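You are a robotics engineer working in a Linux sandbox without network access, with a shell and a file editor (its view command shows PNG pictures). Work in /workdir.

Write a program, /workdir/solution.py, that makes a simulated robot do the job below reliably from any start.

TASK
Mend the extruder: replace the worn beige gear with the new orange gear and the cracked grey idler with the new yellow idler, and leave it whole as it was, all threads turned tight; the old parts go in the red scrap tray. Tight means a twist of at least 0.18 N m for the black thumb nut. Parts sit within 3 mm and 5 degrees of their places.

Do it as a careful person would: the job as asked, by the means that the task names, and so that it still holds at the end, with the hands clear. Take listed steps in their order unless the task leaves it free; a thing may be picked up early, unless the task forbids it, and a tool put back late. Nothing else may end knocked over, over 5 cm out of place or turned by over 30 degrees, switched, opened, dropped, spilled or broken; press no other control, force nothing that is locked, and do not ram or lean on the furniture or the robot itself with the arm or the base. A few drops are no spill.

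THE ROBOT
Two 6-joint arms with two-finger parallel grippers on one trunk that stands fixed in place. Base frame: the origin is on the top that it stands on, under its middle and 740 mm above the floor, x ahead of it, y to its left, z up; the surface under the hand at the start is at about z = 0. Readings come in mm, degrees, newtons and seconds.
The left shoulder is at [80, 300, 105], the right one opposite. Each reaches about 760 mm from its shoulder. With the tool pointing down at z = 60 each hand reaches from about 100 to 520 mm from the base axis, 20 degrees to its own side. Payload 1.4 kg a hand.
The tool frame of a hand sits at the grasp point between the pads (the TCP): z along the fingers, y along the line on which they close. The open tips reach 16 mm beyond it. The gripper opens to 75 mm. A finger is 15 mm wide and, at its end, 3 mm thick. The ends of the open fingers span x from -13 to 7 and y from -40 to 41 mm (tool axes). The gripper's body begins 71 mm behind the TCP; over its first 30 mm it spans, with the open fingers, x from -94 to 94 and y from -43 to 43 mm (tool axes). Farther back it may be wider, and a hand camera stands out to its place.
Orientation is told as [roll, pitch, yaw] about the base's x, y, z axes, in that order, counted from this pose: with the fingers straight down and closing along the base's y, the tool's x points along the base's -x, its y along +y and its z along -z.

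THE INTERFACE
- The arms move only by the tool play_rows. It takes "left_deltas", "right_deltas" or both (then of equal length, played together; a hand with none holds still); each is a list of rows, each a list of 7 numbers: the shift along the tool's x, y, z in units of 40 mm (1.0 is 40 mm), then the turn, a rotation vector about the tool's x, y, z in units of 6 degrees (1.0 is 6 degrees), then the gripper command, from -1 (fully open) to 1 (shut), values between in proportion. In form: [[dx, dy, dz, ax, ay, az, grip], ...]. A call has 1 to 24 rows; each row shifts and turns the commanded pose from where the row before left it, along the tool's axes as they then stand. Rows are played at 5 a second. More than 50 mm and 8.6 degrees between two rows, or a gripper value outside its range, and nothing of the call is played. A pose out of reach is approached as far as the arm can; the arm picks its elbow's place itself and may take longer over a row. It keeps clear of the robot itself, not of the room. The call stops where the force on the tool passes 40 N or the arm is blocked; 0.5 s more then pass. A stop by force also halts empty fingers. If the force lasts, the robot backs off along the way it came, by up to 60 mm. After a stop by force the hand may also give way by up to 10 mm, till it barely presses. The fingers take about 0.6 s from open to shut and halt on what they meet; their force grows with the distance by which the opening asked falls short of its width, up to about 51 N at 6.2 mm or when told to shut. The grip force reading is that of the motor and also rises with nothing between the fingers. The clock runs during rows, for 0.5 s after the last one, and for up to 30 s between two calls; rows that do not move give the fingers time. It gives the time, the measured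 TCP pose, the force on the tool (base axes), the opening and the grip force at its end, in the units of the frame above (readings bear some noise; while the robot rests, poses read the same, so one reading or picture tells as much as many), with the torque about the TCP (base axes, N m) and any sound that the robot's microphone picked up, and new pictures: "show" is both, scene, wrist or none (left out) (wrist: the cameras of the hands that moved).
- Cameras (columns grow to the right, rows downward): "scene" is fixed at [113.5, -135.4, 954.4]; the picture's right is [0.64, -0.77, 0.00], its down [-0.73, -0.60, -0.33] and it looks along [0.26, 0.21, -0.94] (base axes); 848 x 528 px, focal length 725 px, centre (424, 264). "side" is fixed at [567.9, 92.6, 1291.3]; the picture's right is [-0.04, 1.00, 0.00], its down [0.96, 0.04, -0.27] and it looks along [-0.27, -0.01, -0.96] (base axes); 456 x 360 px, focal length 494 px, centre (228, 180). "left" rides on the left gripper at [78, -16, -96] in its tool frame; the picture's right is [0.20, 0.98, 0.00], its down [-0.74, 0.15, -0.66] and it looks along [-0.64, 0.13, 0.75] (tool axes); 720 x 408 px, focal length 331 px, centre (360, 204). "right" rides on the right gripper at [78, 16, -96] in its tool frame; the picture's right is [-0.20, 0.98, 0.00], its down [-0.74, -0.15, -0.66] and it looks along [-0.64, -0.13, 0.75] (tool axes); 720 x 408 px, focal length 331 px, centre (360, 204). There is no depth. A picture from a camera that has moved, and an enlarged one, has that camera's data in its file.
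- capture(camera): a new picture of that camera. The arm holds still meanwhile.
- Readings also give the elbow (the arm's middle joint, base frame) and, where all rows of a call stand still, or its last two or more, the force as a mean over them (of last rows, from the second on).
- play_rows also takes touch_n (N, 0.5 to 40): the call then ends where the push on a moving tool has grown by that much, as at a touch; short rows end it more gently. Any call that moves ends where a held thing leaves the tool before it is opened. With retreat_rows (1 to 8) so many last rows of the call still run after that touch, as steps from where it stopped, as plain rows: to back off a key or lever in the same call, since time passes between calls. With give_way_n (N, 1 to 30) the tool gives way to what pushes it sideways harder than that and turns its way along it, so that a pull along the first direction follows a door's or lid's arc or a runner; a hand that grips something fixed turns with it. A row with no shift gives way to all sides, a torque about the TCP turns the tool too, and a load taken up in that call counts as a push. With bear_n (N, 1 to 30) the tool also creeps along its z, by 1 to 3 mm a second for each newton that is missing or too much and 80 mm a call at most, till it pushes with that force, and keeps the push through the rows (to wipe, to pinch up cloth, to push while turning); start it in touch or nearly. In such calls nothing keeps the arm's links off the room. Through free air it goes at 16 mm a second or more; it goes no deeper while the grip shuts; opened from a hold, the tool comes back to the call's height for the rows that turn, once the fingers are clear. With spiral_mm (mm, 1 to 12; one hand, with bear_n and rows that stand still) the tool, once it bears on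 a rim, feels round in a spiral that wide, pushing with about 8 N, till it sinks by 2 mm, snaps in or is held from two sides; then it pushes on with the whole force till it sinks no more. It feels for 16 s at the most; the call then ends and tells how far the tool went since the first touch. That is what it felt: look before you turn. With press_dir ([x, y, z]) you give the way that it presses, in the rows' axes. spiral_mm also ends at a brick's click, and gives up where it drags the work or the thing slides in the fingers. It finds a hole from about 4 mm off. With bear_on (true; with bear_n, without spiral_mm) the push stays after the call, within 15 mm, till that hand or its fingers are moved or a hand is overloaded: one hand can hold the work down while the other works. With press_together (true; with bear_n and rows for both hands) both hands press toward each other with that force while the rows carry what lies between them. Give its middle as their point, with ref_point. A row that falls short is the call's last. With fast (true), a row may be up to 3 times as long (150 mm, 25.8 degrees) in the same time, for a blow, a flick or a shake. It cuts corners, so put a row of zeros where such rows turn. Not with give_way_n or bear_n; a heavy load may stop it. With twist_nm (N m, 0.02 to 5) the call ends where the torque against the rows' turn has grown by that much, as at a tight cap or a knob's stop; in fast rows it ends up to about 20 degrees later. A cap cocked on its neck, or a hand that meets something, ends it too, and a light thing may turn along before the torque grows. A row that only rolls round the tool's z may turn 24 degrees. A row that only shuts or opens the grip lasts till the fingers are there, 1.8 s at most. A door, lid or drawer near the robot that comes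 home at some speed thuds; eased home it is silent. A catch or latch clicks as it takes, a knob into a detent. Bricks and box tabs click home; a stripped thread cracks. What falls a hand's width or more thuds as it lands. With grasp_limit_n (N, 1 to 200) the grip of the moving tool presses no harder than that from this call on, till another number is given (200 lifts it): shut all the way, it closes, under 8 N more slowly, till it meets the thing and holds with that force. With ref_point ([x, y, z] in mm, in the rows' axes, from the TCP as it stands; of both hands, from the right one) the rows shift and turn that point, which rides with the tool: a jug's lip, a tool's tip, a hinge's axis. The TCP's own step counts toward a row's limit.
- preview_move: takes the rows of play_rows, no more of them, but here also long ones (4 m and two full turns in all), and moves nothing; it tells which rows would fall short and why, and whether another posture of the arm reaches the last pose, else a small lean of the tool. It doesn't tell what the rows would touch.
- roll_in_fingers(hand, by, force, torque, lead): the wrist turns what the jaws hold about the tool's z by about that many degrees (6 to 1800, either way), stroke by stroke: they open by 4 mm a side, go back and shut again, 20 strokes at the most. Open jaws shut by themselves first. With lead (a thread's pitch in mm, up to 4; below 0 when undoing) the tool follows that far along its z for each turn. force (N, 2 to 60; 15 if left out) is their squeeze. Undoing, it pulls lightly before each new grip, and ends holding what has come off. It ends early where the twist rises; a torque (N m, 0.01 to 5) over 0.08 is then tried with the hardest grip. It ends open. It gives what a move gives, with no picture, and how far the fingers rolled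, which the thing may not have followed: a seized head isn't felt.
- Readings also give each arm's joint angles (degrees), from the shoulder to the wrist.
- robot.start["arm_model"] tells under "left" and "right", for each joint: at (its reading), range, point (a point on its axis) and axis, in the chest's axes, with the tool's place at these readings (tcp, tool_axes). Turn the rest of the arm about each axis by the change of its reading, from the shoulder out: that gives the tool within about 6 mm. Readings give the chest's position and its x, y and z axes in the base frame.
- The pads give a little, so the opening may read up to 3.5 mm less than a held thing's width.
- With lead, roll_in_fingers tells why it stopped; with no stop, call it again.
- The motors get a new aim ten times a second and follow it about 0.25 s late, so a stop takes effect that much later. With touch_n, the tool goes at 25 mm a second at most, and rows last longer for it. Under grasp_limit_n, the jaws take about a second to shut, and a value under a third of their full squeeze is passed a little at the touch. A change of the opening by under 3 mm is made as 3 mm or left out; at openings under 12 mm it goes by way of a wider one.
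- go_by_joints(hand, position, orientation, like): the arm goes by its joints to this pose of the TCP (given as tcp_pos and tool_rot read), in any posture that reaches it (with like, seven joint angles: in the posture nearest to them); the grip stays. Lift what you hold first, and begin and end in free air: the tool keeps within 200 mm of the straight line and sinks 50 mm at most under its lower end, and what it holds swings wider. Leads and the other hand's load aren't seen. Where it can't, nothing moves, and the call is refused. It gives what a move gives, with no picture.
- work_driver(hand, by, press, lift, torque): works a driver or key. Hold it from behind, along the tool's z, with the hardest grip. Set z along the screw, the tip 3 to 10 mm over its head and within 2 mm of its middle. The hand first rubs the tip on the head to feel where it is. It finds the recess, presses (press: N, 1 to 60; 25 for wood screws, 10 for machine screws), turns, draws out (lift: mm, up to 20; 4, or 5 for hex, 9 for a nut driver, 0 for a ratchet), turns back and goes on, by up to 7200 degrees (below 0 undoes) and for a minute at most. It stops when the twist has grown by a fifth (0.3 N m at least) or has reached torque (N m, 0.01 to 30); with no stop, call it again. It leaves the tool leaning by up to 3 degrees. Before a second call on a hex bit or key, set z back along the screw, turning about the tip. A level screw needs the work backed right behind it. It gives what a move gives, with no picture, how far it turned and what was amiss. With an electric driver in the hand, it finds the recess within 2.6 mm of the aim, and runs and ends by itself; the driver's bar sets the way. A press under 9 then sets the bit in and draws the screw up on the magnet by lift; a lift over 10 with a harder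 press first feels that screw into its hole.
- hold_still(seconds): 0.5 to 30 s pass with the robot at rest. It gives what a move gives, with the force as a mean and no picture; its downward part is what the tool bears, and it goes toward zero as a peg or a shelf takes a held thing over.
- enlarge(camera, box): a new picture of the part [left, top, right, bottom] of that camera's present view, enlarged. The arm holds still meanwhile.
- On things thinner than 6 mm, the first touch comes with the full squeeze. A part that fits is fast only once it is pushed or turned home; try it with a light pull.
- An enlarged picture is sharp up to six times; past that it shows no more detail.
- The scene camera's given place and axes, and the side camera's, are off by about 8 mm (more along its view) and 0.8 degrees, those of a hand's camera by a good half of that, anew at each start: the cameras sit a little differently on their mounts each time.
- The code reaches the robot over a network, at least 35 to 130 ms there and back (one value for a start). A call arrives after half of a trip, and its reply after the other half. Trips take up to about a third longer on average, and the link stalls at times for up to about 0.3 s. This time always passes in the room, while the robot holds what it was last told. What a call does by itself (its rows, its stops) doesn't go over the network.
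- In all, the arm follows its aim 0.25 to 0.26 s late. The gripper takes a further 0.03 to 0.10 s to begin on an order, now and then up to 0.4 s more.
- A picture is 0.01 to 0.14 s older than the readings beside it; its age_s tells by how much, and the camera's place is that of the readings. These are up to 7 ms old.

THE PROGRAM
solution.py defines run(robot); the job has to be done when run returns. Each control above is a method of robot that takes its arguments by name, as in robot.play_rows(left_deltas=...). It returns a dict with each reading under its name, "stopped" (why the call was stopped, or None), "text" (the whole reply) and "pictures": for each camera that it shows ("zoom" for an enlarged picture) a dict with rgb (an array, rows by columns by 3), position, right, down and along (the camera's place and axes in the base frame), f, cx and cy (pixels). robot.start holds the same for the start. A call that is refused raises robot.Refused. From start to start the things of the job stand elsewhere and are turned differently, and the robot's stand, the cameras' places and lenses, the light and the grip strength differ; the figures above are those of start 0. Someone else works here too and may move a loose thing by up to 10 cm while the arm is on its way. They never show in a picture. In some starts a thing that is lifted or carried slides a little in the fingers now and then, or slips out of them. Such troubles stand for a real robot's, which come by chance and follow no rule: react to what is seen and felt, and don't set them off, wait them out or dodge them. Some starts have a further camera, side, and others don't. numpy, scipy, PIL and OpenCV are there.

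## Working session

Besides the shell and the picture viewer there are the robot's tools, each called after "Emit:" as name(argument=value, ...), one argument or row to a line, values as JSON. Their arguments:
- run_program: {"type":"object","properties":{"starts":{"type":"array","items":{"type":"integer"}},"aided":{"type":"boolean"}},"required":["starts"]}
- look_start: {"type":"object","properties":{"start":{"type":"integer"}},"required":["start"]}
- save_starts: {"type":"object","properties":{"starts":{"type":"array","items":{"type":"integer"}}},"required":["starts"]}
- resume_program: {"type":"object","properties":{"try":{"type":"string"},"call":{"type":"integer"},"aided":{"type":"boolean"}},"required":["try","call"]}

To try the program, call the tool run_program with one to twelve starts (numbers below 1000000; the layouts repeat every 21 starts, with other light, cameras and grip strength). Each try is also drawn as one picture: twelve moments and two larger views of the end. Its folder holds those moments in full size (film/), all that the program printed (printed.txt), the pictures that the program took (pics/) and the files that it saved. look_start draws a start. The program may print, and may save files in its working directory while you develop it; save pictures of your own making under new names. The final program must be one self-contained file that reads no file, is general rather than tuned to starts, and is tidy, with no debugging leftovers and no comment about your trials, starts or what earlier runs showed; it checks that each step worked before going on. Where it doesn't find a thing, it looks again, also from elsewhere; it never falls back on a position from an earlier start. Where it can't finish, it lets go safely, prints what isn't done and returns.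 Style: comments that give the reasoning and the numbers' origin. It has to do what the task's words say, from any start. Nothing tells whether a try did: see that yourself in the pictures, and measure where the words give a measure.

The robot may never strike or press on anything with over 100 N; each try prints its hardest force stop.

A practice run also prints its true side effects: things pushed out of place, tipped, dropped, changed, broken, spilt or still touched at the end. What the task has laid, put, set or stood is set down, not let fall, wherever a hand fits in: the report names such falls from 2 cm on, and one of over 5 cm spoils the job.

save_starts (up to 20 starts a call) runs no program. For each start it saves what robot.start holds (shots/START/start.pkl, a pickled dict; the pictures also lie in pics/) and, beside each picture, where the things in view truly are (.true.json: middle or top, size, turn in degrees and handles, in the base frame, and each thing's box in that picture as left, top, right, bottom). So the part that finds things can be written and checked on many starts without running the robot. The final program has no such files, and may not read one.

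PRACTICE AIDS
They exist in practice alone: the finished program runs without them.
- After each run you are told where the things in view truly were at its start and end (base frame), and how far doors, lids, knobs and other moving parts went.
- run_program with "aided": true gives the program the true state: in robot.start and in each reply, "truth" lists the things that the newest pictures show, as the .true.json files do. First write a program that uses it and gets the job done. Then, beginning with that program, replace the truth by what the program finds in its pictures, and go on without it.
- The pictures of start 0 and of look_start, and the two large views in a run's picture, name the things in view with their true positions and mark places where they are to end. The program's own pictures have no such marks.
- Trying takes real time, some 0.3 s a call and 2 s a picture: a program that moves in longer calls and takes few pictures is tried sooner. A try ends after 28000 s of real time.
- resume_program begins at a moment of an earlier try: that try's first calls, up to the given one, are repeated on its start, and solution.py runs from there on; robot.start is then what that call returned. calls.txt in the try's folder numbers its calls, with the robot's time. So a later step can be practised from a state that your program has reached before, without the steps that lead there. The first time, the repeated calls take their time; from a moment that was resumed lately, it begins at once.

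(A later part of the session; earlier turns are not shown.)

Emit:
run_program(
  starts=[43,45,48,50,52,53,54,55,56,57,58,59],
)

```text
start 43: the program ran to its end; ended at 881 s after 531 calls; force stops 0; side effects: none; picture: runs/042_start43/film.png
truly, at the start (base frame, mm): orange gear middle [411.0, 230.0, 19.0], turned 24.0 degrees; yellow idler middle [378.0, 127.0, 6.0], turned 62.0 degrees; extruder cover middle [280.0, 120.0, 84.0], turned -90.0 degrees; black thumb nut middle [280.0, 130.0, 94.0], turned -90.0 degrees; worn beige gear middle [280.0, 130.0, 67.0], turned -90.0 degrees; cracked grey idler middle [280.0, 155.0, 73.0], turned -90.0 degrees; red scrap tray top [295.0, -28.0, 4.0], turned -90.0 degrees; fan bridge middle [425.0, -330.0, 23.0], turned -90.0 degrees; bridge rest middle [425.0, -330.0, 6.0], turned -90.0 degrees; spares board middle [312.0, 252.0, 11.0], turned -91.0 degrees; stepper driver middle [340.0, -178.0, 18.0], turned -90.0 degrees; controller leaflet middle [579.0, -330.0, 133.0], turned -90.0 degrees; stepper driver middle [290.0, -178.0, 18.0], turned -90.0 degrees; stepper driver middle [340.0, -126.0, 18.0], turned -90.0 degrees; driver holder middle [290.0, -152.0, 6.0], turned -90.0 degrees; stepper driver middle [290.0, -126.0, 18.0], turned -90.0 degrees
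truly, at the end (base frame, mm): orange gear middle [280.0, 130.0, 67.0], turned -57.0 degrees; yellow idler middle [280.0, 155.0, 73.0], turned -90.0 degrees; extruder cover middle [280.0, 120.0, 84.0], turned -90.0 degrees; black thumb nut middle [280.0, 130.0, 94.0], turned -128.0 degrees; worn beige gear middle [254.0, -37.0, 16.0], turned -84.0 degrees; cracked grey idler middle [320.0, -37.0, 10.0], turned -90.0 degrees; red scrap tray top [295.0, -28.0, 4.0], turned -90.0 degrees; fan bridge middle [425.0, -330.0, 23.0], turned -90.0 degrees; bridge rest middle [425.0, -330.0, 6.0], turned -90.0 degrees; stepper driver middle [340.0, -178.0, 18.0], turned -90.0 degrees; controller leaflet middle [579.0, -330.0, 133.0], turned -90.0 degrees; stepper driver middle [290.0, -178.0, 18.0], turned -90.0 degrees; stepper driver middle [340.0, -126.0, 18.0], turned -90.0 degrees; driver holder middle [290.0, -152.0, 6.0], turned -90.0 degrees; motor pinion middle [280.0, 95.0, 60.0], turned to 0.0 degrees (shut 0.0, open 360.0); stepper driver middle [290.0, -126.0, 18.0], turned -90.0 degrees
truly, parts that move: motor pinion turns from 0 (shut) to 360 (open) degrees: 0 at the start, 0 to 0 on the way, 0 at the end
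Done.

start 45: the program ran to its end; ended at 837 s after 500 calls; force stops 0; side effects: none; picture: runs/042_start45/film.png
truly, at the start (base frame, mm): orange gear middle [164.0, 465.0, 12.0], turned 23.0 degrees; yellow idler middle [370.0, 591.0, 6.0], turned 160.0 degrees; extruder cover middle [280.0, 320.0, 84.0], turned -90.0 degrees; black thumb nut middle [280.0, 330.0, 94.0], turned -90.0 degrees; worn beige gear middle [280.0, 330.0, 67.0], turned -90.0 degrees; cracked grey idler middle [280.0, 355.0, 73.0], turned -90.0 degrees; red scrap tray top [295.0, 172.0, 4.0], turned -90.0 degrees; black terminal plug middle [354.0, -308.0, 18.0], turned -90.0 degrees; motor pinion middle [280.0, 295.0, 60.0], turned to 0.0 degrees (shut 0.0, open 360.0); green terminal plug middle [312.0, -282.0, 18.0], turned -90.0 degrees; orange terminal plug middle [312.0, -334.0, 18.0], turned -90.0 degrees; plug holder middle [290.0, -308.0, 8.0], turned -90.0 degrees; grey relay middle [268.0, -282.0, 23.0], turned -90.0 degrees; memory stick middle [268.0, -334.0, 28.0], turned -90.0 degrees; extruder leaflet middle [574.0, 381.0, 133.0], turned -76.0 degrees; red scrap tray middle [295.0, 172.0, 12.0], turned -90.0 degrees
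truly, at the end (base frame, mm): orange gear middle [280.0, 330.0, 67.0], turned -69.0 degrees; yellow idler middle [280.0, 355.0, 73.0], turned -90.0 degrees; extruder cover middle [280.0, 320.0, 84.0], turned -90.0 degrees; black thumb nut middle [280.0, 330.0, 94.0], turned -135.0 degrees; worn beige gear middle [249.0, 165.0, 16.0], turned -96.0 degrees; cracked grey idler middle [316.0, 180.0, 10.0], turned -89.0 degrees; red scrap tray top [295.0, 172.0, 4.0], turned -90.0 degrees; black terminal plug middle [354.0, -308.0, 18.0], turned -90.0 degrees; green terminal plug middle [312.0, -282.0, 18.0], turned -90.0 degrees; orange terminal plug middle [312.0, -334.0, 18.0], turned -90.0 degrees; plug holder middle [290.0, -308.0, 8.0], turned -90.0 degrees; grey relay middle [268.0, -282.0, 23.0], turned -90.0 degrees; memory stick middle [268.0, -334.0, 28.0], turned -90.0 degrees; motor pinion middle [280.0, 295.0, 60.0], turned to 0.0 degrees (shut 0.0, open 360.0); fan bridge middle [425.0, -130.0, 23.0], turned -90.0 degrees; blue fuse middle [228.0, -334.0, 16.0], turned -90.0 degrees
truly, parts that move: motor pinion turns from 0 (shut) to 360 (open) degrees: 0 at the start, 0 to 0 on the way, 0 at the end
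Done.

start 48: the program ran to its end; ended at 876 s after 515 calls; force stops 0; side effects: none; picture: runs/042_start48/film.png
truly, at the start (base frame, mm): orange gear middle [181.0, 498.0, 19.0], turned -18.0 degrees; yellow idler middle [419.0, 384.0, 6.0], turned 80.0 degrees; extruder cover middle [280.0, 320.0, 84.0], turned -90.0 degrees; black thumb nut middle [280.0, 330.0, 94.0], turned -90.0 degrees; worn beige gear middle [280.0, 330.0, 67.0], turned -90.0 degrees; cracked grey idler middle [280.0, 355.0, 73.0], turned -90.0 degrees; red scrap tray top [295.0, 172.0, 4.0], turned -90.0 degrees; black terminal plug middle [354.0, -308.0, 18.0], turned -90.0 degrees; motor pinion middle [280.0, 295.0, 60.0], turned to 0.0 degrees (shut 0.0, open 360.0); green terminal plug middle [312.0, -282.0, 18.0], turned -90.0 degrees; plug holder middle [290.0, -308.0, 8.0], turned -90.0 degrees; grey relay middle [268.0, -282.0, 23.0], turned -90.0 degrees; red scrap tray middle [295.0, 172.0, 12.0], turned -90.0 degrees; fan bridge middle [425.0, -130.0, 23.0], turned -90.0 degrees; bridge rest middle [425.0, -130.0, 6.0], turned -90.0 degrees; extruder leaflet middle [611.0, 368.0, 133.0], turned -91.0 degrees
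truly, at the end (base frame, mm): orange gear middle [280.0, 330.0, 67.0], turned -122.0 degrees; yellow idler middle [280.0, 355.0, 73.0], turned -90.0 degrees; extruder cover middle [280.0, 320.0, 84.0], turned -90.0 degrees; black thumb nut middle [280.0, 330.0, 95.0], turned -160.0 degrees; worn beige gear middle [254.0, 165.0, 16.0], turned -96.0 degrees; cracked grey idler middle [316.0, 180.0, 10.0], turned -90.0 degrees; red scrap tray top [295.0, 172.0, 4.0], turned -90.0 degrees; black terminal plug middle [354.0, -308.0, 18.0], turned -90.0 degrees; green terminal plug middle [312.0, -282.0, 18.0], turned -90.0 degrees; orange terminal plug middle [312.0, -334.0, 18.0], turned -90.0 degrees; plug holder middle [290.0, -308.0, 8.0], turned -90.0 degrees; grey relay middle [268.0, -282.0, 23.0], turned -90.0 degrees; memory stick middle [268.0, -334.0, 28.0], turned -90.0 degrees; motor pinion middle [280.0, 295.0, 60.0], turned to 0.0 degrees (shut 0.0, open 360.0); fan bridge middle [425.0, -130.0, 23.0], turned -90.0 degrees; red fuse middle [228.0, -282.0, 16.0], turned -90.0 degrees
truly, parts that move: motor pinion turns from 0 (shut) to 360 (open) degrees: 0 at the start, 0 to 0 on the way, 0 at the end
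Done.

start 50: the program ran to its end; ended at 857 s after 515 calls; force stops 0; side effects: none; picture: runs/042_start50/film.png
truly, at the start (base frame, mm): orange gear middle [252.0, 313.0, 17.0], turned 34.0 degrees; yellow idler middle [177.0, 200.0, 16.0], turned -65.0 degrees; extruder cover middle [230.0, 70.0, 84.0], turned -90.0 degrees; black thumb nut middle [230.0, 80.0, 94.0], turned -90.0 degrees; worn beige gear middle [230.0, 80.0, 67.0], turned -90.0 degrees; cracked grey idler middle [230.0, 105.0, 73.0], turned -90.0 degrees; red scrap tray top [245.0, -78.0, 4.0], turned -90.0 degrees; fan bridge middle [375.0, -380.0, 23.0], turned -90.0 degrees; bridge rest middle [375.0, -380.0, 6.0], turned -90.0 degrees; controller leaflet middle [529.0, -380.0, 133.0], turned -90.0 degrees; stepper driver middle [290.0, -228.0, 18.0], turned -90.0 degrees; stepper driver middle [290.0, -176.0, 18.0], turned -90.0 degrees; extruder leaflet middle [529.0, 145.0, 133.0], turned -86.0 degrees; stepper driver middle [240.0, -228.0, 18.0], turned -90.0 degrees; spares board middle [225.0, 236.0, 11.0], turned -78.0 degrees; driver holder middle [240.0, -202.0, 6.0], turned -90.0 degrees
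truly, at the end (base frame, mm): orange gear middle [230.0, 80.0, 67.0], turned -27.0 degrees; yellow idler middle [230.0, 105.0, 73.0], turned -90.0 degrees; extruder cover middle [231.0, 70.0, 84.0], turned -90.0 degrees; black thumb nut middle [230.0, 80.0, 95.0], turned -155.0 degrees; worn beige gear middle [205.0, -82.0, 16.0], turned -95.0 degrees; cracked grey idler middle [273.0, -72.0, 10.0], turned -90.0 degrees; red scrap tray top [245.0, -78.0, 4.0], turned -90.0 degrees; fan bridge middle [375.0, -380.0, 23.0], turned -90.0 degrees; bridge rest middle [375.0, -380.0, 6.0], turned -90.0 degrees; controller leaflet middle [529.0, -380.0, 133.0], turned -90.0 degrees; stepper driver middle [290.0, -228.0, 18.0], turned -90.0 degrees; stepper driver middle [290.0, -176.0, 18.0], turned -90.0 degrees; stepper driver middle [240.0, -228.0, 18.0], turned -90.0 degrees; driver holder middle [240.0, -202.0, 6.0], turned -90.0 degrees; stepper driver middle [240.0, -176.0, 18.0], turned -90.0 degrees; motor pinion middle [230.0, 45.0, 60.0], turned to 0.0 degrees (shut 0.0, open 360.0)
truly, parts that move: motor pinion turns from 0 (shut) to 360 (open) degrees: 0 at the start, 0 to 0 on the way, 0 at the end
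Done.

start 52: the program ran to its end; ended at 851 s after 524 calls; force stops 0; side effects: none; picture: runs/042_start52/film.png
truly, at the start (base frame, mm): orange gear middle [148.0, 130.0, 12.0], turned -5.0 degrees; yellow idler middle [420.0, 172.0, 6.0], turned 68.0 degrees; extruder cover middle [280.0, 120.0, 84.0], turned -90.0 degrees; black thumb nut middle [280.0, 130.0, 94.0], turned -90.0 degrees; worn beige gear middle [280.0, 130.0, 67.0], turned -90.0 degrees; cracked grey idler middle [280.0, 155.0, 73.0], turned -90.0 degrees; red scrap tray top [295.0, -28.0, 4.0], turned -90.0 degrees; fan bridge middle [425.0, -330.0, 23.0], turned -90.0 degrees; bridge rest middle [425.0, -330.0, 6.0], turned -90.0 degrees; stepper driver middle [340.0, -178.0, 18.0], turned -90.0 degrees; controller leaflet middle [579.0, -330.0, 133.0], turned -90.0 degrees; stepper driver middle [290.0, -178.0, 18.0], turned -90.0 degrees; stepper driver middle [340.0, -126.0, 18.0], turned -90.0 degrees; extruder leaflet middle [596.0, 214.0, 133.0], turned -85.0 degrees; spares board middle [226.0, 247.0, 11.0], turned -63.0 degrees; driver holder middle [290.0, -152.0, 6.0], turned -90.0 degrees
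truly, at the end (base frame, mm): orange gear middle [280.0, 130.0, 67.0], turned -37.0 degrees; yellow idler middle [280.0, 155.0, 73.0], turned -90.0 degrees; extruder cover middle [280.0, 120.0, 84.0], turned -90.0 degrees; black thumb nut middle [280.0, 130.0, 95.0], turned -114.0 degrees; worn beige gear middle [246.0, -31.0, 16.0], turned -5.0 degrees; cracked grey idler middle [317.0, -30.0, 10.0], turned -90.0 degrees; red scrap tray top [295.0, -28.0, 4.0], turned -90.0 degrees; fan bridge middle [425.0, -330.0, 23.0], turned -90.0 degrees; bridge rest middle [425.0, -330.0, 6.0], turned -90.0 degrees; stepper driver middle [340.0, -178.0, 18.0], turned -90.0 degrees; controller leaflet middle [579.0, -330.0, 133.0], turned -90.0 degrees; stepper driver middle [290.0, -178.0, 18.0], turned -90.0 degrees; stepper driver middle [340.0, -126.0, 18.0], turned -90.0 degrees; driver holder middle [290.0, -152.0, 6.0], turned -90.0 degrees; motor pinion middle [280.0, 95.0, 60.0], turned to 0.0 degrees (shut 0.0, open 360.0); stepper driver middle [290.0, -126.0, 18.0], turned -90.0 degrees
truly, parts that move: motor pinion turns from 0 (shut) to 360 (open) degrees: 0 at the start, 0 to 0 on the way, 0 at the end
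Done.

start 53: the program ran to its end; ended at 835 s after 513 calls; force stops 0; side effects: none; picture: runs/042_start53/film.png
truly, at the start (base frame, mm): orange gear middle [184.0, 184.0, 12.0], turned 14.0 degrees; yellow idler middle [365.0, 323.0, 11.0], turned 44.0 degrees; extruder cover middle [280.0, 120.0, 84.0], turned -90.0 degrees; black thumb nut middle [280.0, 130.0, 94.0], turned -90.0 degrees; worn beige gear middle [280.0, 130.0, 67.0], turned -90.0 degrees; cracked grey idler middle [280.0, 155.0, 73.0], turned -90.0 degrees; red scrap tray top [295.0, -28.0, 4.0], turned -90.0 degrees; fan bridge middle [425.0, -330.0, 23.0], turned -90.0 degrees; bridge rest middle [425.0, -330.0, 6.0], turned -90.0 degrees; stepper driver middle [340.0, -178.0, 18.0], turned -90.0 degrees; controller leaflet middle [579.0, -330.0, 133.0], turned -90.0 degrees; spares board middle [256.0, 317.0, 11.0], turned -87.0 degrees; stepper driver middle [290.0, -178.0, 18.0], turned -90.0 degrees; stepper driver middle [340.0, -126.0, 18.0], turned -90.0 degrees; driver holder middle [290.0, -152.0, 6.0], turned -90.0 degrees; extruder leaflet middle [603.0, 218.0, 133.0], turned -87.0 degrees
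truly, at the end (base frame, mm): orange gear middle [280.0, 130.0, 67.0], turned 46.0 degrees; yellow idler middle [280.0, 155.0, 73.0], turned -90.0 degrees; extruder cover middle [280.0, 120.0, 84.0], turned -90.0 degrees; black thumb nut middle [280.0, 130.0, 95.0], turned -124.0 degrees; worn beige gear middle [255.0, -28.0, 16.0], turned -174.0 degrees; cracked grey idler middle [319.0, -37.0, 10.0], turned -90.0 degrees; red scrap tray top [295.0, -28.0, 4.0], turned -90.0 degrees; fan bridge middle [425.0, -330.0, 23.0], turned -90.0 degrees; bridge rest middle [425.0, -330.0, 6.0], turned -90.0 degrees; stepper driver middle [340.0, -178.0, 18.0], turned -90.0 degrees; controller leaflet middle [579.0, -330.0, 133.0], turned -90.0 degrees; stepper driver middle [290.0, -178.0, 18.0], turned -90.0 degrees; stepper driver middle [340.0, -126.0, 18.0], turned -90.0 degrees; driver holder middle [290.0, -152.0, 6.0], turned -90.0 degrees; motor pinion middle [280.0, 95.0, 60.0], turned to 0.7 degrees (shut 0.0, open 360.0); stepper driver middle [290.0, -126.0, 18.0], turned -90.0 degrees
truly, parts that move: motor pinion turns from 0 (shut) to 360 (open) degrees: 0 at the start, 0 to 0.7 on the way, 0.7 at the end
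Done.

start 54: the program ran to its end; ended at 874 s after 538 calls; force stops 0; side effects: none; picture: runs/042_start54/film.png
truly, at the start (base frame, mm): orange gear middle [311.0, 130.0, 12.0], turned 160.0 degrees; yellow idler middle [259.0, 324.0, 10.0], turned 63.0 degrees; extruder cover middle [230.0, 70.0, 84.0], turned -90.0 degrees; black thumb nut middle [230.0, 80.0, 94.0], turned -90.0 degrees; worn beige gear middle [230.0, 80.0, 67.0], turned -90.0 degrees; cracked grey idler middle [230.0, 105.0, 73.0], turned -90.0 degrees; red scrap tray top [245.0, -78.0, 4.0], turned -90.0 degrees; fan bridge middle [375.0, -380.0, 23.0], turned -90.0 degrees; bridge rest middle [375.0, -380.0, 6.0], turned -90.0 degrees; controller leaflet middle [529.0, -380.0, 133.0], turned -90.0 degrees; stepper driver middle [290.0, -228.0, 18.0], turned -90.0 degrees; stepper driver middle [290.0, -176.0, 18.0], turned -90.0 degrees; stepper driver middle [240.0, -228.0, 18.0], turned -90.0 degrees; spares board middle [230.0, 275.0, 11.0], turned -117.0 degrees; driver holder middle [240.0, -202.0, 6.0], turned -90.0 degrees; stepper driver middle [240.0, -176.0, 18.0], turned -90.0 degrees
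truly, at the end (base frame, mm): orange gear middle [230.0, 80.0, 67.0], turned 122.0 degrees; yellow idler middle [230.0, 105.0, 73.0], turned -90.0 degrees; extruder cover middle [230.0, 70.0, 84.0], turned -90.0 degrees; black thumb nut middle [230.0, 80.0, 95.0], turned -134.0 degrees; worn beige gear middle [203.0, -86.0, 16.0], turned 175.0 degrees; cracked grey idler middle [270.0, -70.0, 10.0], turned -90.0 degrees; red scrap tray top [245.0, -78.0, 4.0], turned -90.0 degrees; fan bridge middle [375.0, -380.0, 23.0], turned -90.0 degrees; bridge rest middle [375.0, -380.0, 6.0], turned -90.0 degrees; controller leaflet middle [529.0, -380.0, 133.0], turned -90.0 degrees; stepper driver middle [290.0, -228.0, 18.0], turned -90.0 degrees; stepper driver middle [290.0, -176.0, 18.0], turned -90.0 degrees; stepper driver middle [240.0, -228.0, 18.0], turned -90.0 degrees; driver holder middle [240.0, -202.0, 6.0], turned -90.0 degrees; motor pinion middle [230.0, 45.0, 60.0], turned to 0.0 degrees (shut 0.0, open 360.0); stepper driver middle [240.0, -176.0, 18.0], turned -90.0 degrees
truly, parts that move: motor pinion turns from 0 (shut) to 360 (open) degrees: 0 at the start, 0 to 0 on the way, 0 at the end
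Trouble: the cover is not where it was
Done.

start 55: the program ran to its end; ended at 875 s after 536 calls; force stops 0; side effects: none; picture: runs/042_start55/film.png
truly, at the start (base frame, mm): orange gear middle [349.0, 72.0, 16.0], turned 167.0 degrees; yellow idler middle [229.0, 372.0, 6.0], turned 73.0 degrees; extruder cover middle [280.0, 120.0, 84.0], turned -90.0 degrees; black thumb nut middle [280.0, 130.0, 94.0], turned -90.0 degrees; worn beige gear middle [280.0, 130.0, 67.0], turned -90.0 degrees; cracked grey idler middle [280.0, 155.0, 73.0], turned -90.0 degrees; red scrap tray top [295.0, -28.0, 4.0], turned -90.0 degrees; fan bridge middle [425.0, -330.0, 23.0], turned -90.0 degrees; bridge rest middle [425.0, -330.0, 6.0], turned -90.0 degrees; spares board middle [295.0, 280.0, 11.0], turned -90.0 degrees; stepper driver middle [340.0, -178.0, 18.0], turned -90.0 degrees; controller leaflet middle [579.0, -330.0, 133.0], turned -90.0 degrees; stepper driver middle [290.0, -178.0, 18.0], turned -90.0 degrees; stepper driver middle [340.0, -126.0, 18.0], turned -90.0 degrees; driver holder middle [290.0, -152.0, 6.0], turned -90.0 degrees; stepper driver middle [290.0, -126.0, 18.0], turned -90.0 degrees
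truly, at the end (base frame, mm): orange gear middle [280.0, 130.0, 67.0], turned 79.0 degrees; yellow idler middle [280.0, 155.0, 73.0], turned -90.0 degrees; extruder cover middle [280.0, 120.0, 84.0], turned -89.0 degrees; black thumb nut middle [280.0, 130.0, 94.0], turned 137.0 degrees; worn beige gear middle [253.0, -18.0, 16.0], turned -95.0 degrees; cracked grey idler middle [320.0, -31.0, 10.0], turned -92.0 degrees; red scrap tray top [295.0, -28.0, 4.0], turned -90.0 degrees; fan bridge middle [425.0, -330.0, 23.0], turned -90.0 degrees; bridge rest middle [425.0, -330.0, 6.0], turned -90.0 degrees; stepper driver middle [340.0, -178.0, 18.0], turned -90.0 degrees; controller leaflet middle [579.0, -330.0, 133.0], turned -90.0 degrees; stepper driver middle [290.0, -178.0, 18.0], turned -90.0 degrees; stepper driver middle [340.0, -126.0, 18.0], turned -90.0 degrees; driver holder middle [290.0, -152.0, 6.0], turned -90.0 degrees; motor pinion middle [280.0, 95.0, 60.0], turned to 0.0 degrees (shut 0.0, open 360.0); stepper driver middle [290.0, -126.0, 18.0], turned -90.0 degrees
truly, parts that move: motor pinion turns from 0 (shut) to 360 (open) degrees: 0 at the start, 0 to 0 on the way, 0 at the end
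Trouble: the cover is not where it was
Done.

start 56: the program ran to its end; ended at 884 s after 532 calls; force stops 0; side effects: none; picture: runs/042_start56/film.png
truly, at the start (base frame, mm): orange gear middle [162.0, 228.0, 12.0], turned 31.0 degrees; yellow idler middle [330.0, 397.0, 6.0], turned -84.0 degrees; extruder cover middle [280.0, 120.0, 84.0], turned -90.0 degrees; black thumb nut middle [280.0, 130.0, 94.0], turned -90.0 degrees; worn beige gear middle [280.0, 130.0, 67.0], turned -90.0 degrees; cracked grey idler middle [280.0, 155.0, 73.0], turned -90.0 degrees; red scrap tray top [295.0, -28.0, 4.0], turned -90.0 degrees; fan bridge middle [425.0, -330.0, 23.0], turned -90.0 degrees; bridge rest middle [425.0, -330.0, 6.0], turned -90.0 degrees; spares board middle [295.0, 280.0, 11.0], turned -90.0 degrees; stepper driver middle [340.0, -178.0, 18.0], turned -90.0 degrees; controller leaflet middle [579.0, -330.0, 133.0], turned -90.0 degrees; stepper driver middle [290.0, -178.0, 18.0], turned -90.0 degrees; stepper driver middle [340.0, -126.0, 18.0], turned -90.0 degrees; driver holder middle [290.0, -152.0, 6.0], turned -90.0 degrees; extruder leaflet middle [578.0, 157.0, 133.0], turned -91.0 degrees
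truly, at the end (base frame, mm): orange gear middle [280.0, 130.0, 67.0], turned -90.0 degrees; yellow idler middle [280.0, 155.0, 73.0], turned -90.0 degrees; extruder cover middle [280.0, 120.0, 84.0], turned -90.0 degrees; black thumb nut middle [280.0, 130.0, 95.0], turned -122.0 degrees; worn beige gear middle [243.0, -36.0, 16.0], turned -105.0 degrees; cracked grey idler middle [318.0, -19.0, 10.0], turned -90.0 degrees; red scrap tray top [295.0, -28.0, 4.0], turned -90.0 degrees; fan bridge middle [425.0, -330.0, 23.0], turned -90.0 degrees; bridge rest middle [425.0, -330.0, 6.0], turned -90.0 degrees; stepper driver middle [340.0, -178.0, 18.0], turned -90.0 degrees; controller leaflet middle [579.0, -330.0, 133.0], turned -90.0 degrees; stepper driver middle [290.0, -178.0, 18.0], turned -90.0 degrees; stepper driver middle [340.0, -126.0, 18.0], turned -90.0 degrees; driver holder middle [290.0, -152.0, 6.0], turned -90.0 degrees; motor pinion middle [280.0, 95.0, 60.0], turned to 0.0 degrees (shut 0.0, open 360.0); stepper driver middle [290.0, -126.0, 18.0], turned -90.0 degrees
truly, parts that move: motor pinion turns from 0 (shut) to 360 (open) degrees: 0 at the start, 0 to 0 on the way, 0 at the end
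Done.

start 57: the program ran to its end; ended at 823 s after 509 calls; force stops 0; side effects: none; picture: runs/042_start57/film.png
truly, at the start (base frame, mm): orange gear middle [140.0, 513.0, 21.0], turned 155.0 degrees; yellow idler middle [375.0, 331.0, 6.0], turned -174.0 degrees; extruder cover middle [280.0, 320.0, 84.0], turned -90.0 degrees; black thumb nut middle [280.0, 330.0, 94.0], turned -90.0 degrees; worn beige gear middle [280.0, 330.0, 67.0], turned -90.0 degrees; cracked grey idler middle [280.0, 355.0, 73.0], turned -90.0 degrees; red scrap tray top [295.0, 172.0, 4.0], turned -90.0 degrees; black terminal plug middle [354.0, -308.0, 18.0], turned -90.0 degrees; motor pinion middle [280.0, 295.0, 60.0], turned to 0.0 degrees (shut 0.0, open 360.0); green terminal plug middle [312.0, -282.0, 18.0], turned -90.0 degrees; orange terminal plug middle [312.0, -334.0, 18.0], turned -90.0 degrees; plug holder middle [290.0, -308.0, 8.0], turned -90.0 degrees; grey relay middle [268.0, -282.0, 23.0], turned -90.0 degrees; memory stick middle [268.0, -334.0, 28.0], turned -90.0 degrees; red scrap tray middle [295.0, 172.0, 12.0], turned -90.0 degrees; fan bridge middle [425.0, -130.0, 23.0], turned -90.0 degrees
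truly, at the end (base frame, mm): orange gear middle [280.0, 330.0, 67.0], turned 57.0 degrees; yellow idler middle [280.0, 355.0, 73.0], turned -90.0 degrees; extruder cover middle [280.0, 320.0, 84.0], turned -90.0 degrees; black thumb nut middle [280.0, 330.0, 95.0], turned -167.0 degrees; worn beige gear middle [252.0, 165.0, 16.0], turned -96.0 degrees; cracked grey idler middle [317.0, 178.0, 10.0], turned -91.0 degrees; red scrap tray top [295.0, 172.0, 4.0], turned -90.0 degrees; black terminal plug middle [354.0, -308.0, 18.0], turned -90.0 degrees; green terminal plug middle [312.0, -282.0, 18.0], turned -90.0 degrees; orange terminal plug middle [312.0, -334.0, 18.0], turned -90.0 degrees; plug holder middle [290.0, -308.0, 8.0], turned -90.0 degrees; grey relay middle [268.0, -282.0, 23.0], turned -90.0 degrees; memory stick middle [268.0, -334.0, 28.0], turned -90.0 degrees; fan bridge middle [425.0, -130.0, 23.0], turned -90.0 degrees; red fuse middle [228.0, -282.0, 16.0], turned -90.0 degrees; motor pinion middle [280.0, 295.0, 60.0], turned to 0.0 degrees (shut 0.0, open 360.0)
truly, parts that move: motor pinion turns from 0 (shut) to 360 (open) degrees: 0 at the start, 0 to 0 on the way, 0 at the end
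Done.

start 58: the program ran to its end; ended at 957 s after 563 calls; force stops 0; side effects: none; picture: runs/042_start58/film.png
truly, at the start (base frame, mm): orange gear middle [145.0, 188.0, 12.0], turned -65.0 degrees; yellow idler middle [110.0, 80.0, 6.0], turned 106.0 degrees; extruder cover middle [230.0, 70.0, 84.0], turned -90.0 degrees; black thumb nut middle [230.0, 80.0, 94.0], turned -90.0 degrees; worn beige gear middle [230.0, 80.0, 67.0], turned -90.0 degrees; cracked grey idler middle [230.0, 105.0, 73.0], turned -90.0 degrees; red scrap tray top [245.0, -78.0, 4.0], turned -90.0 degrees; fan bridge middle [375.0, -380.0, 23.0], turned -90.0 degrees; bridge rest middle [375.0, -380.0, 6.0], turned -90.0 degrees; controller leaflet middle [529.0, -380.0, 133.0], turned -90.0 degrees; stepper driver middle [290.0, -228.0, 18.0], turned -90.0 degrees; spares board middle [259.0, 241.0, 11.0], turned -87.0 degrees; stepper driver middle [290.0, -176.0, 18.0], turned -90.0 degrees; stepper driver middle [240.0, -228.0, 18.0], turned -90.0 degrees; extruder leaflet middle [542.0, 151.0, 133.0], turned -83.0 degrees; driver holder middle [240.0, -202.0, 6.0], turned -90.0 degrees
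truly, at the end (base frame, mm): orange gear middle [230.0, 80.0, 67.0], turned -165.0 degrees; yellow idler middle [230.0, 105.0, 73.0], turned -90.0 degrees; extruder cover middle [230.0, 70.0, 84.0], turned -90.0 degrees; black thumb nut middle [230.0, 80.0, 95.0], turned -113.0 degrees; worn beige gear middle [205.0, -87.0, 16.0], turned -95.0 degrees; cracked grey idler middle [268.0, -79.0, 10.0], turned -88.0 degrees; red scrap tray top [245.0, -78.0, 4.0], turned -90.0 degrees; fan bridge middle [375.0, -380.0, 23.0], turned -90.0 degrees; bridge rest middle [375.0, -380.0, 6.0], turned -90.0 degrees; controller leaflet middle [529.0, -380.0, 133.0], turned -90.0 degrees; stepper driver middle [290.0, -228.0, 18.0], turned -90.0 degrees; stepper driver middle [290.0, -176.0, 18.0], turned -90.0 degrees; stepper driver middle [240.0, -228.0, 18.0], turned -90.0 degrees; driver holder middle [240.0, -202.0, 6.0], turned -90.0 degrees; stepper driver middle [240.0, -176.0, 18.0], turned -90.0 degrees; motor pinion middle [230.0, 45.0, 60.0], turned to 0.0 degrees (shut 0.0, open 360.0)
truly, parts that move: motor pinion turns from 0 (shut) to 360 (open) degrees: 0 at the start, 0 to 0 on the way, 0 at the end
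Done.

start 59: the program ran to its end; ended at 831 s after 497 calls; force stops 0; side effects: none; picture: runs/042_start59/film.png
truly, at the start (base frame, mm): orange gear middle [287.0, 409.0, 19.0], turned 106.0 degrees; yellow idler middle [124.0, 496.0, 6.0], turned 10.0 degrees; extruder cover middle [280.0, 320.0, 84.0], turned -90.0 degrees; black thumb nut middle [280.0, 330.0, 94.0], turned -90.0 degrees; worn beige gear middle [280.0, 330.0, 67.0], turned -90.0 degrees; cracked grey idler middle [280.0, 355.0, 73.0], turned -90.0 degrees; red scrap tray top [295.0, 172.0, 4.0], turned -90.0 degrees; black terminal plug middle [354.0, -308.0, 18.0], turned -90.0 degrees; motor pinion middle [280.0, 295.0, 60.0], turned to 0.0 degrees (shut 0.0, open 360.0); green terminal plug middle [312.0, -282.0, 18.0], turned -90.0 degrees; orange terminal plug middle [312.0, -334.0, 18.0], turned -90.0 degrees; plug holder middle [290.0, -308.0, 8.0], turned -90.0 degrees; grey relay middle [268.0, -282.0, 23.0], turned -90.0 degrees; memory stick middle [268.0, -334.0, 28.0], turned -90.0 degrees; red scrap tray middle [295.0, 172.0, 12.0], turned -90.0 degrees; fan bridge middle [425.0, -130.0, 23.0], turned -90.0 degrees
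truly, at the end (base frame, mm): orange gear middle [280.0, 330.0, 67.0], turned -59.0 degrees; yellow idler middle [280.0, 355.0, 73.0], turned -90.0 degrees; extruder cover middle [280.0, 320.0, 84.0], turned -90.0 degrees; black thumb nut middle [280.0, 330.0, 95.0], turned -80.0 degrees; worn beige gear middle [254.0, 172.0, 16.0], turned 25.0 degrees; cracked grey idler middle [316.0, 182.0, 10.0], turned -90.0 degrees; red scrap tray top [295.0, 172.0, 4.0], turned -90.0 degrees; black terminal plug middle [354.0, -308.0, 18.0], turned -90.0 degrees; plug holder middle [290.0, -308.0, 8.0], turned -90.0 degrees; fan bridge middle [425.0, -130.0, 23.0], turned -90.0 degrees; motor pinion middle [280.0, 295.0, 60.0], turned to 0.2 degrees (shut 0.0, open 360.0); red fuse middle [228.0, -282.0, 16.0], turned -90.0 degrees; blue fuse middle [228.0, -334.0, 16.0], turned -90.0 degrees; bridge rest middle [425.0, -130.0, 6.0], turned -90.0 degrees; controller leaflet middle [579.0, -130.0, 133.0], turned -90.0 degrees; spares board middle [339.0, 489.0, 11.0], turned -75.0 degrees
truly, parts that move: motor pinion turns from 0 (shut) to 360 (open) degrees: 0 at the start, 0 to 0.2 on the way, 0.2 at the end
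Done.
```

```bash
cd /workdir && ls && cat build.py && wc -l src/*.py
```

```text
build.py
cls.py
d1.py
d2.py
dev.py
dims.py
lg.sh
lg2.sh
mkck.py
mont.py
off.py
old
ov.py
pics
runs
shots
solution.py
src
start0
sub.py
t1.py
t10.py
t11.py
t12.py
t13.py
t14.py
t15.py
t16.py
t17.py
t18.py
t19.py
t2.py
t20.py
t21.py
t22.py
t23.py
t24.py
t25.py
t3.py
t4.py
t5.py
t6.py
t7.py
t8.py
t9.py
v
import sys,re
final='final' in sys.argv
resume=[a for a in sys.argv[1:] if a.endswith('.pkl')]
out=[]
for n in ['head','geo','shapes','see','parts','arm','bench','job']+([] if final else ['dbg'])+[a for a in sys.argv[1:] if a!='final' and a not in resume]:
    for l in open(f'/workdir/src/{n}.py'):
        if l.rstrip().endswith('# DEV') and (final or l.startswith('from ')): continue
        if resume and l.startswith('RESUME=None'): l=f"RESUME='/workdir/runs/{resume[0]}'\n"
        out.append(l)
open('/workdir/solution.py','w').write(''.join(out))
  280 src/arm.py
  316 src/bench.py
   88 src/dbg.py
   10 src/exp.py
   81 src/geo.py
    6 src/head.py
  704 src/job.py
   81 src/parts.py
  233 src/see.py
  123 src/shapes.py
 1922 total
```

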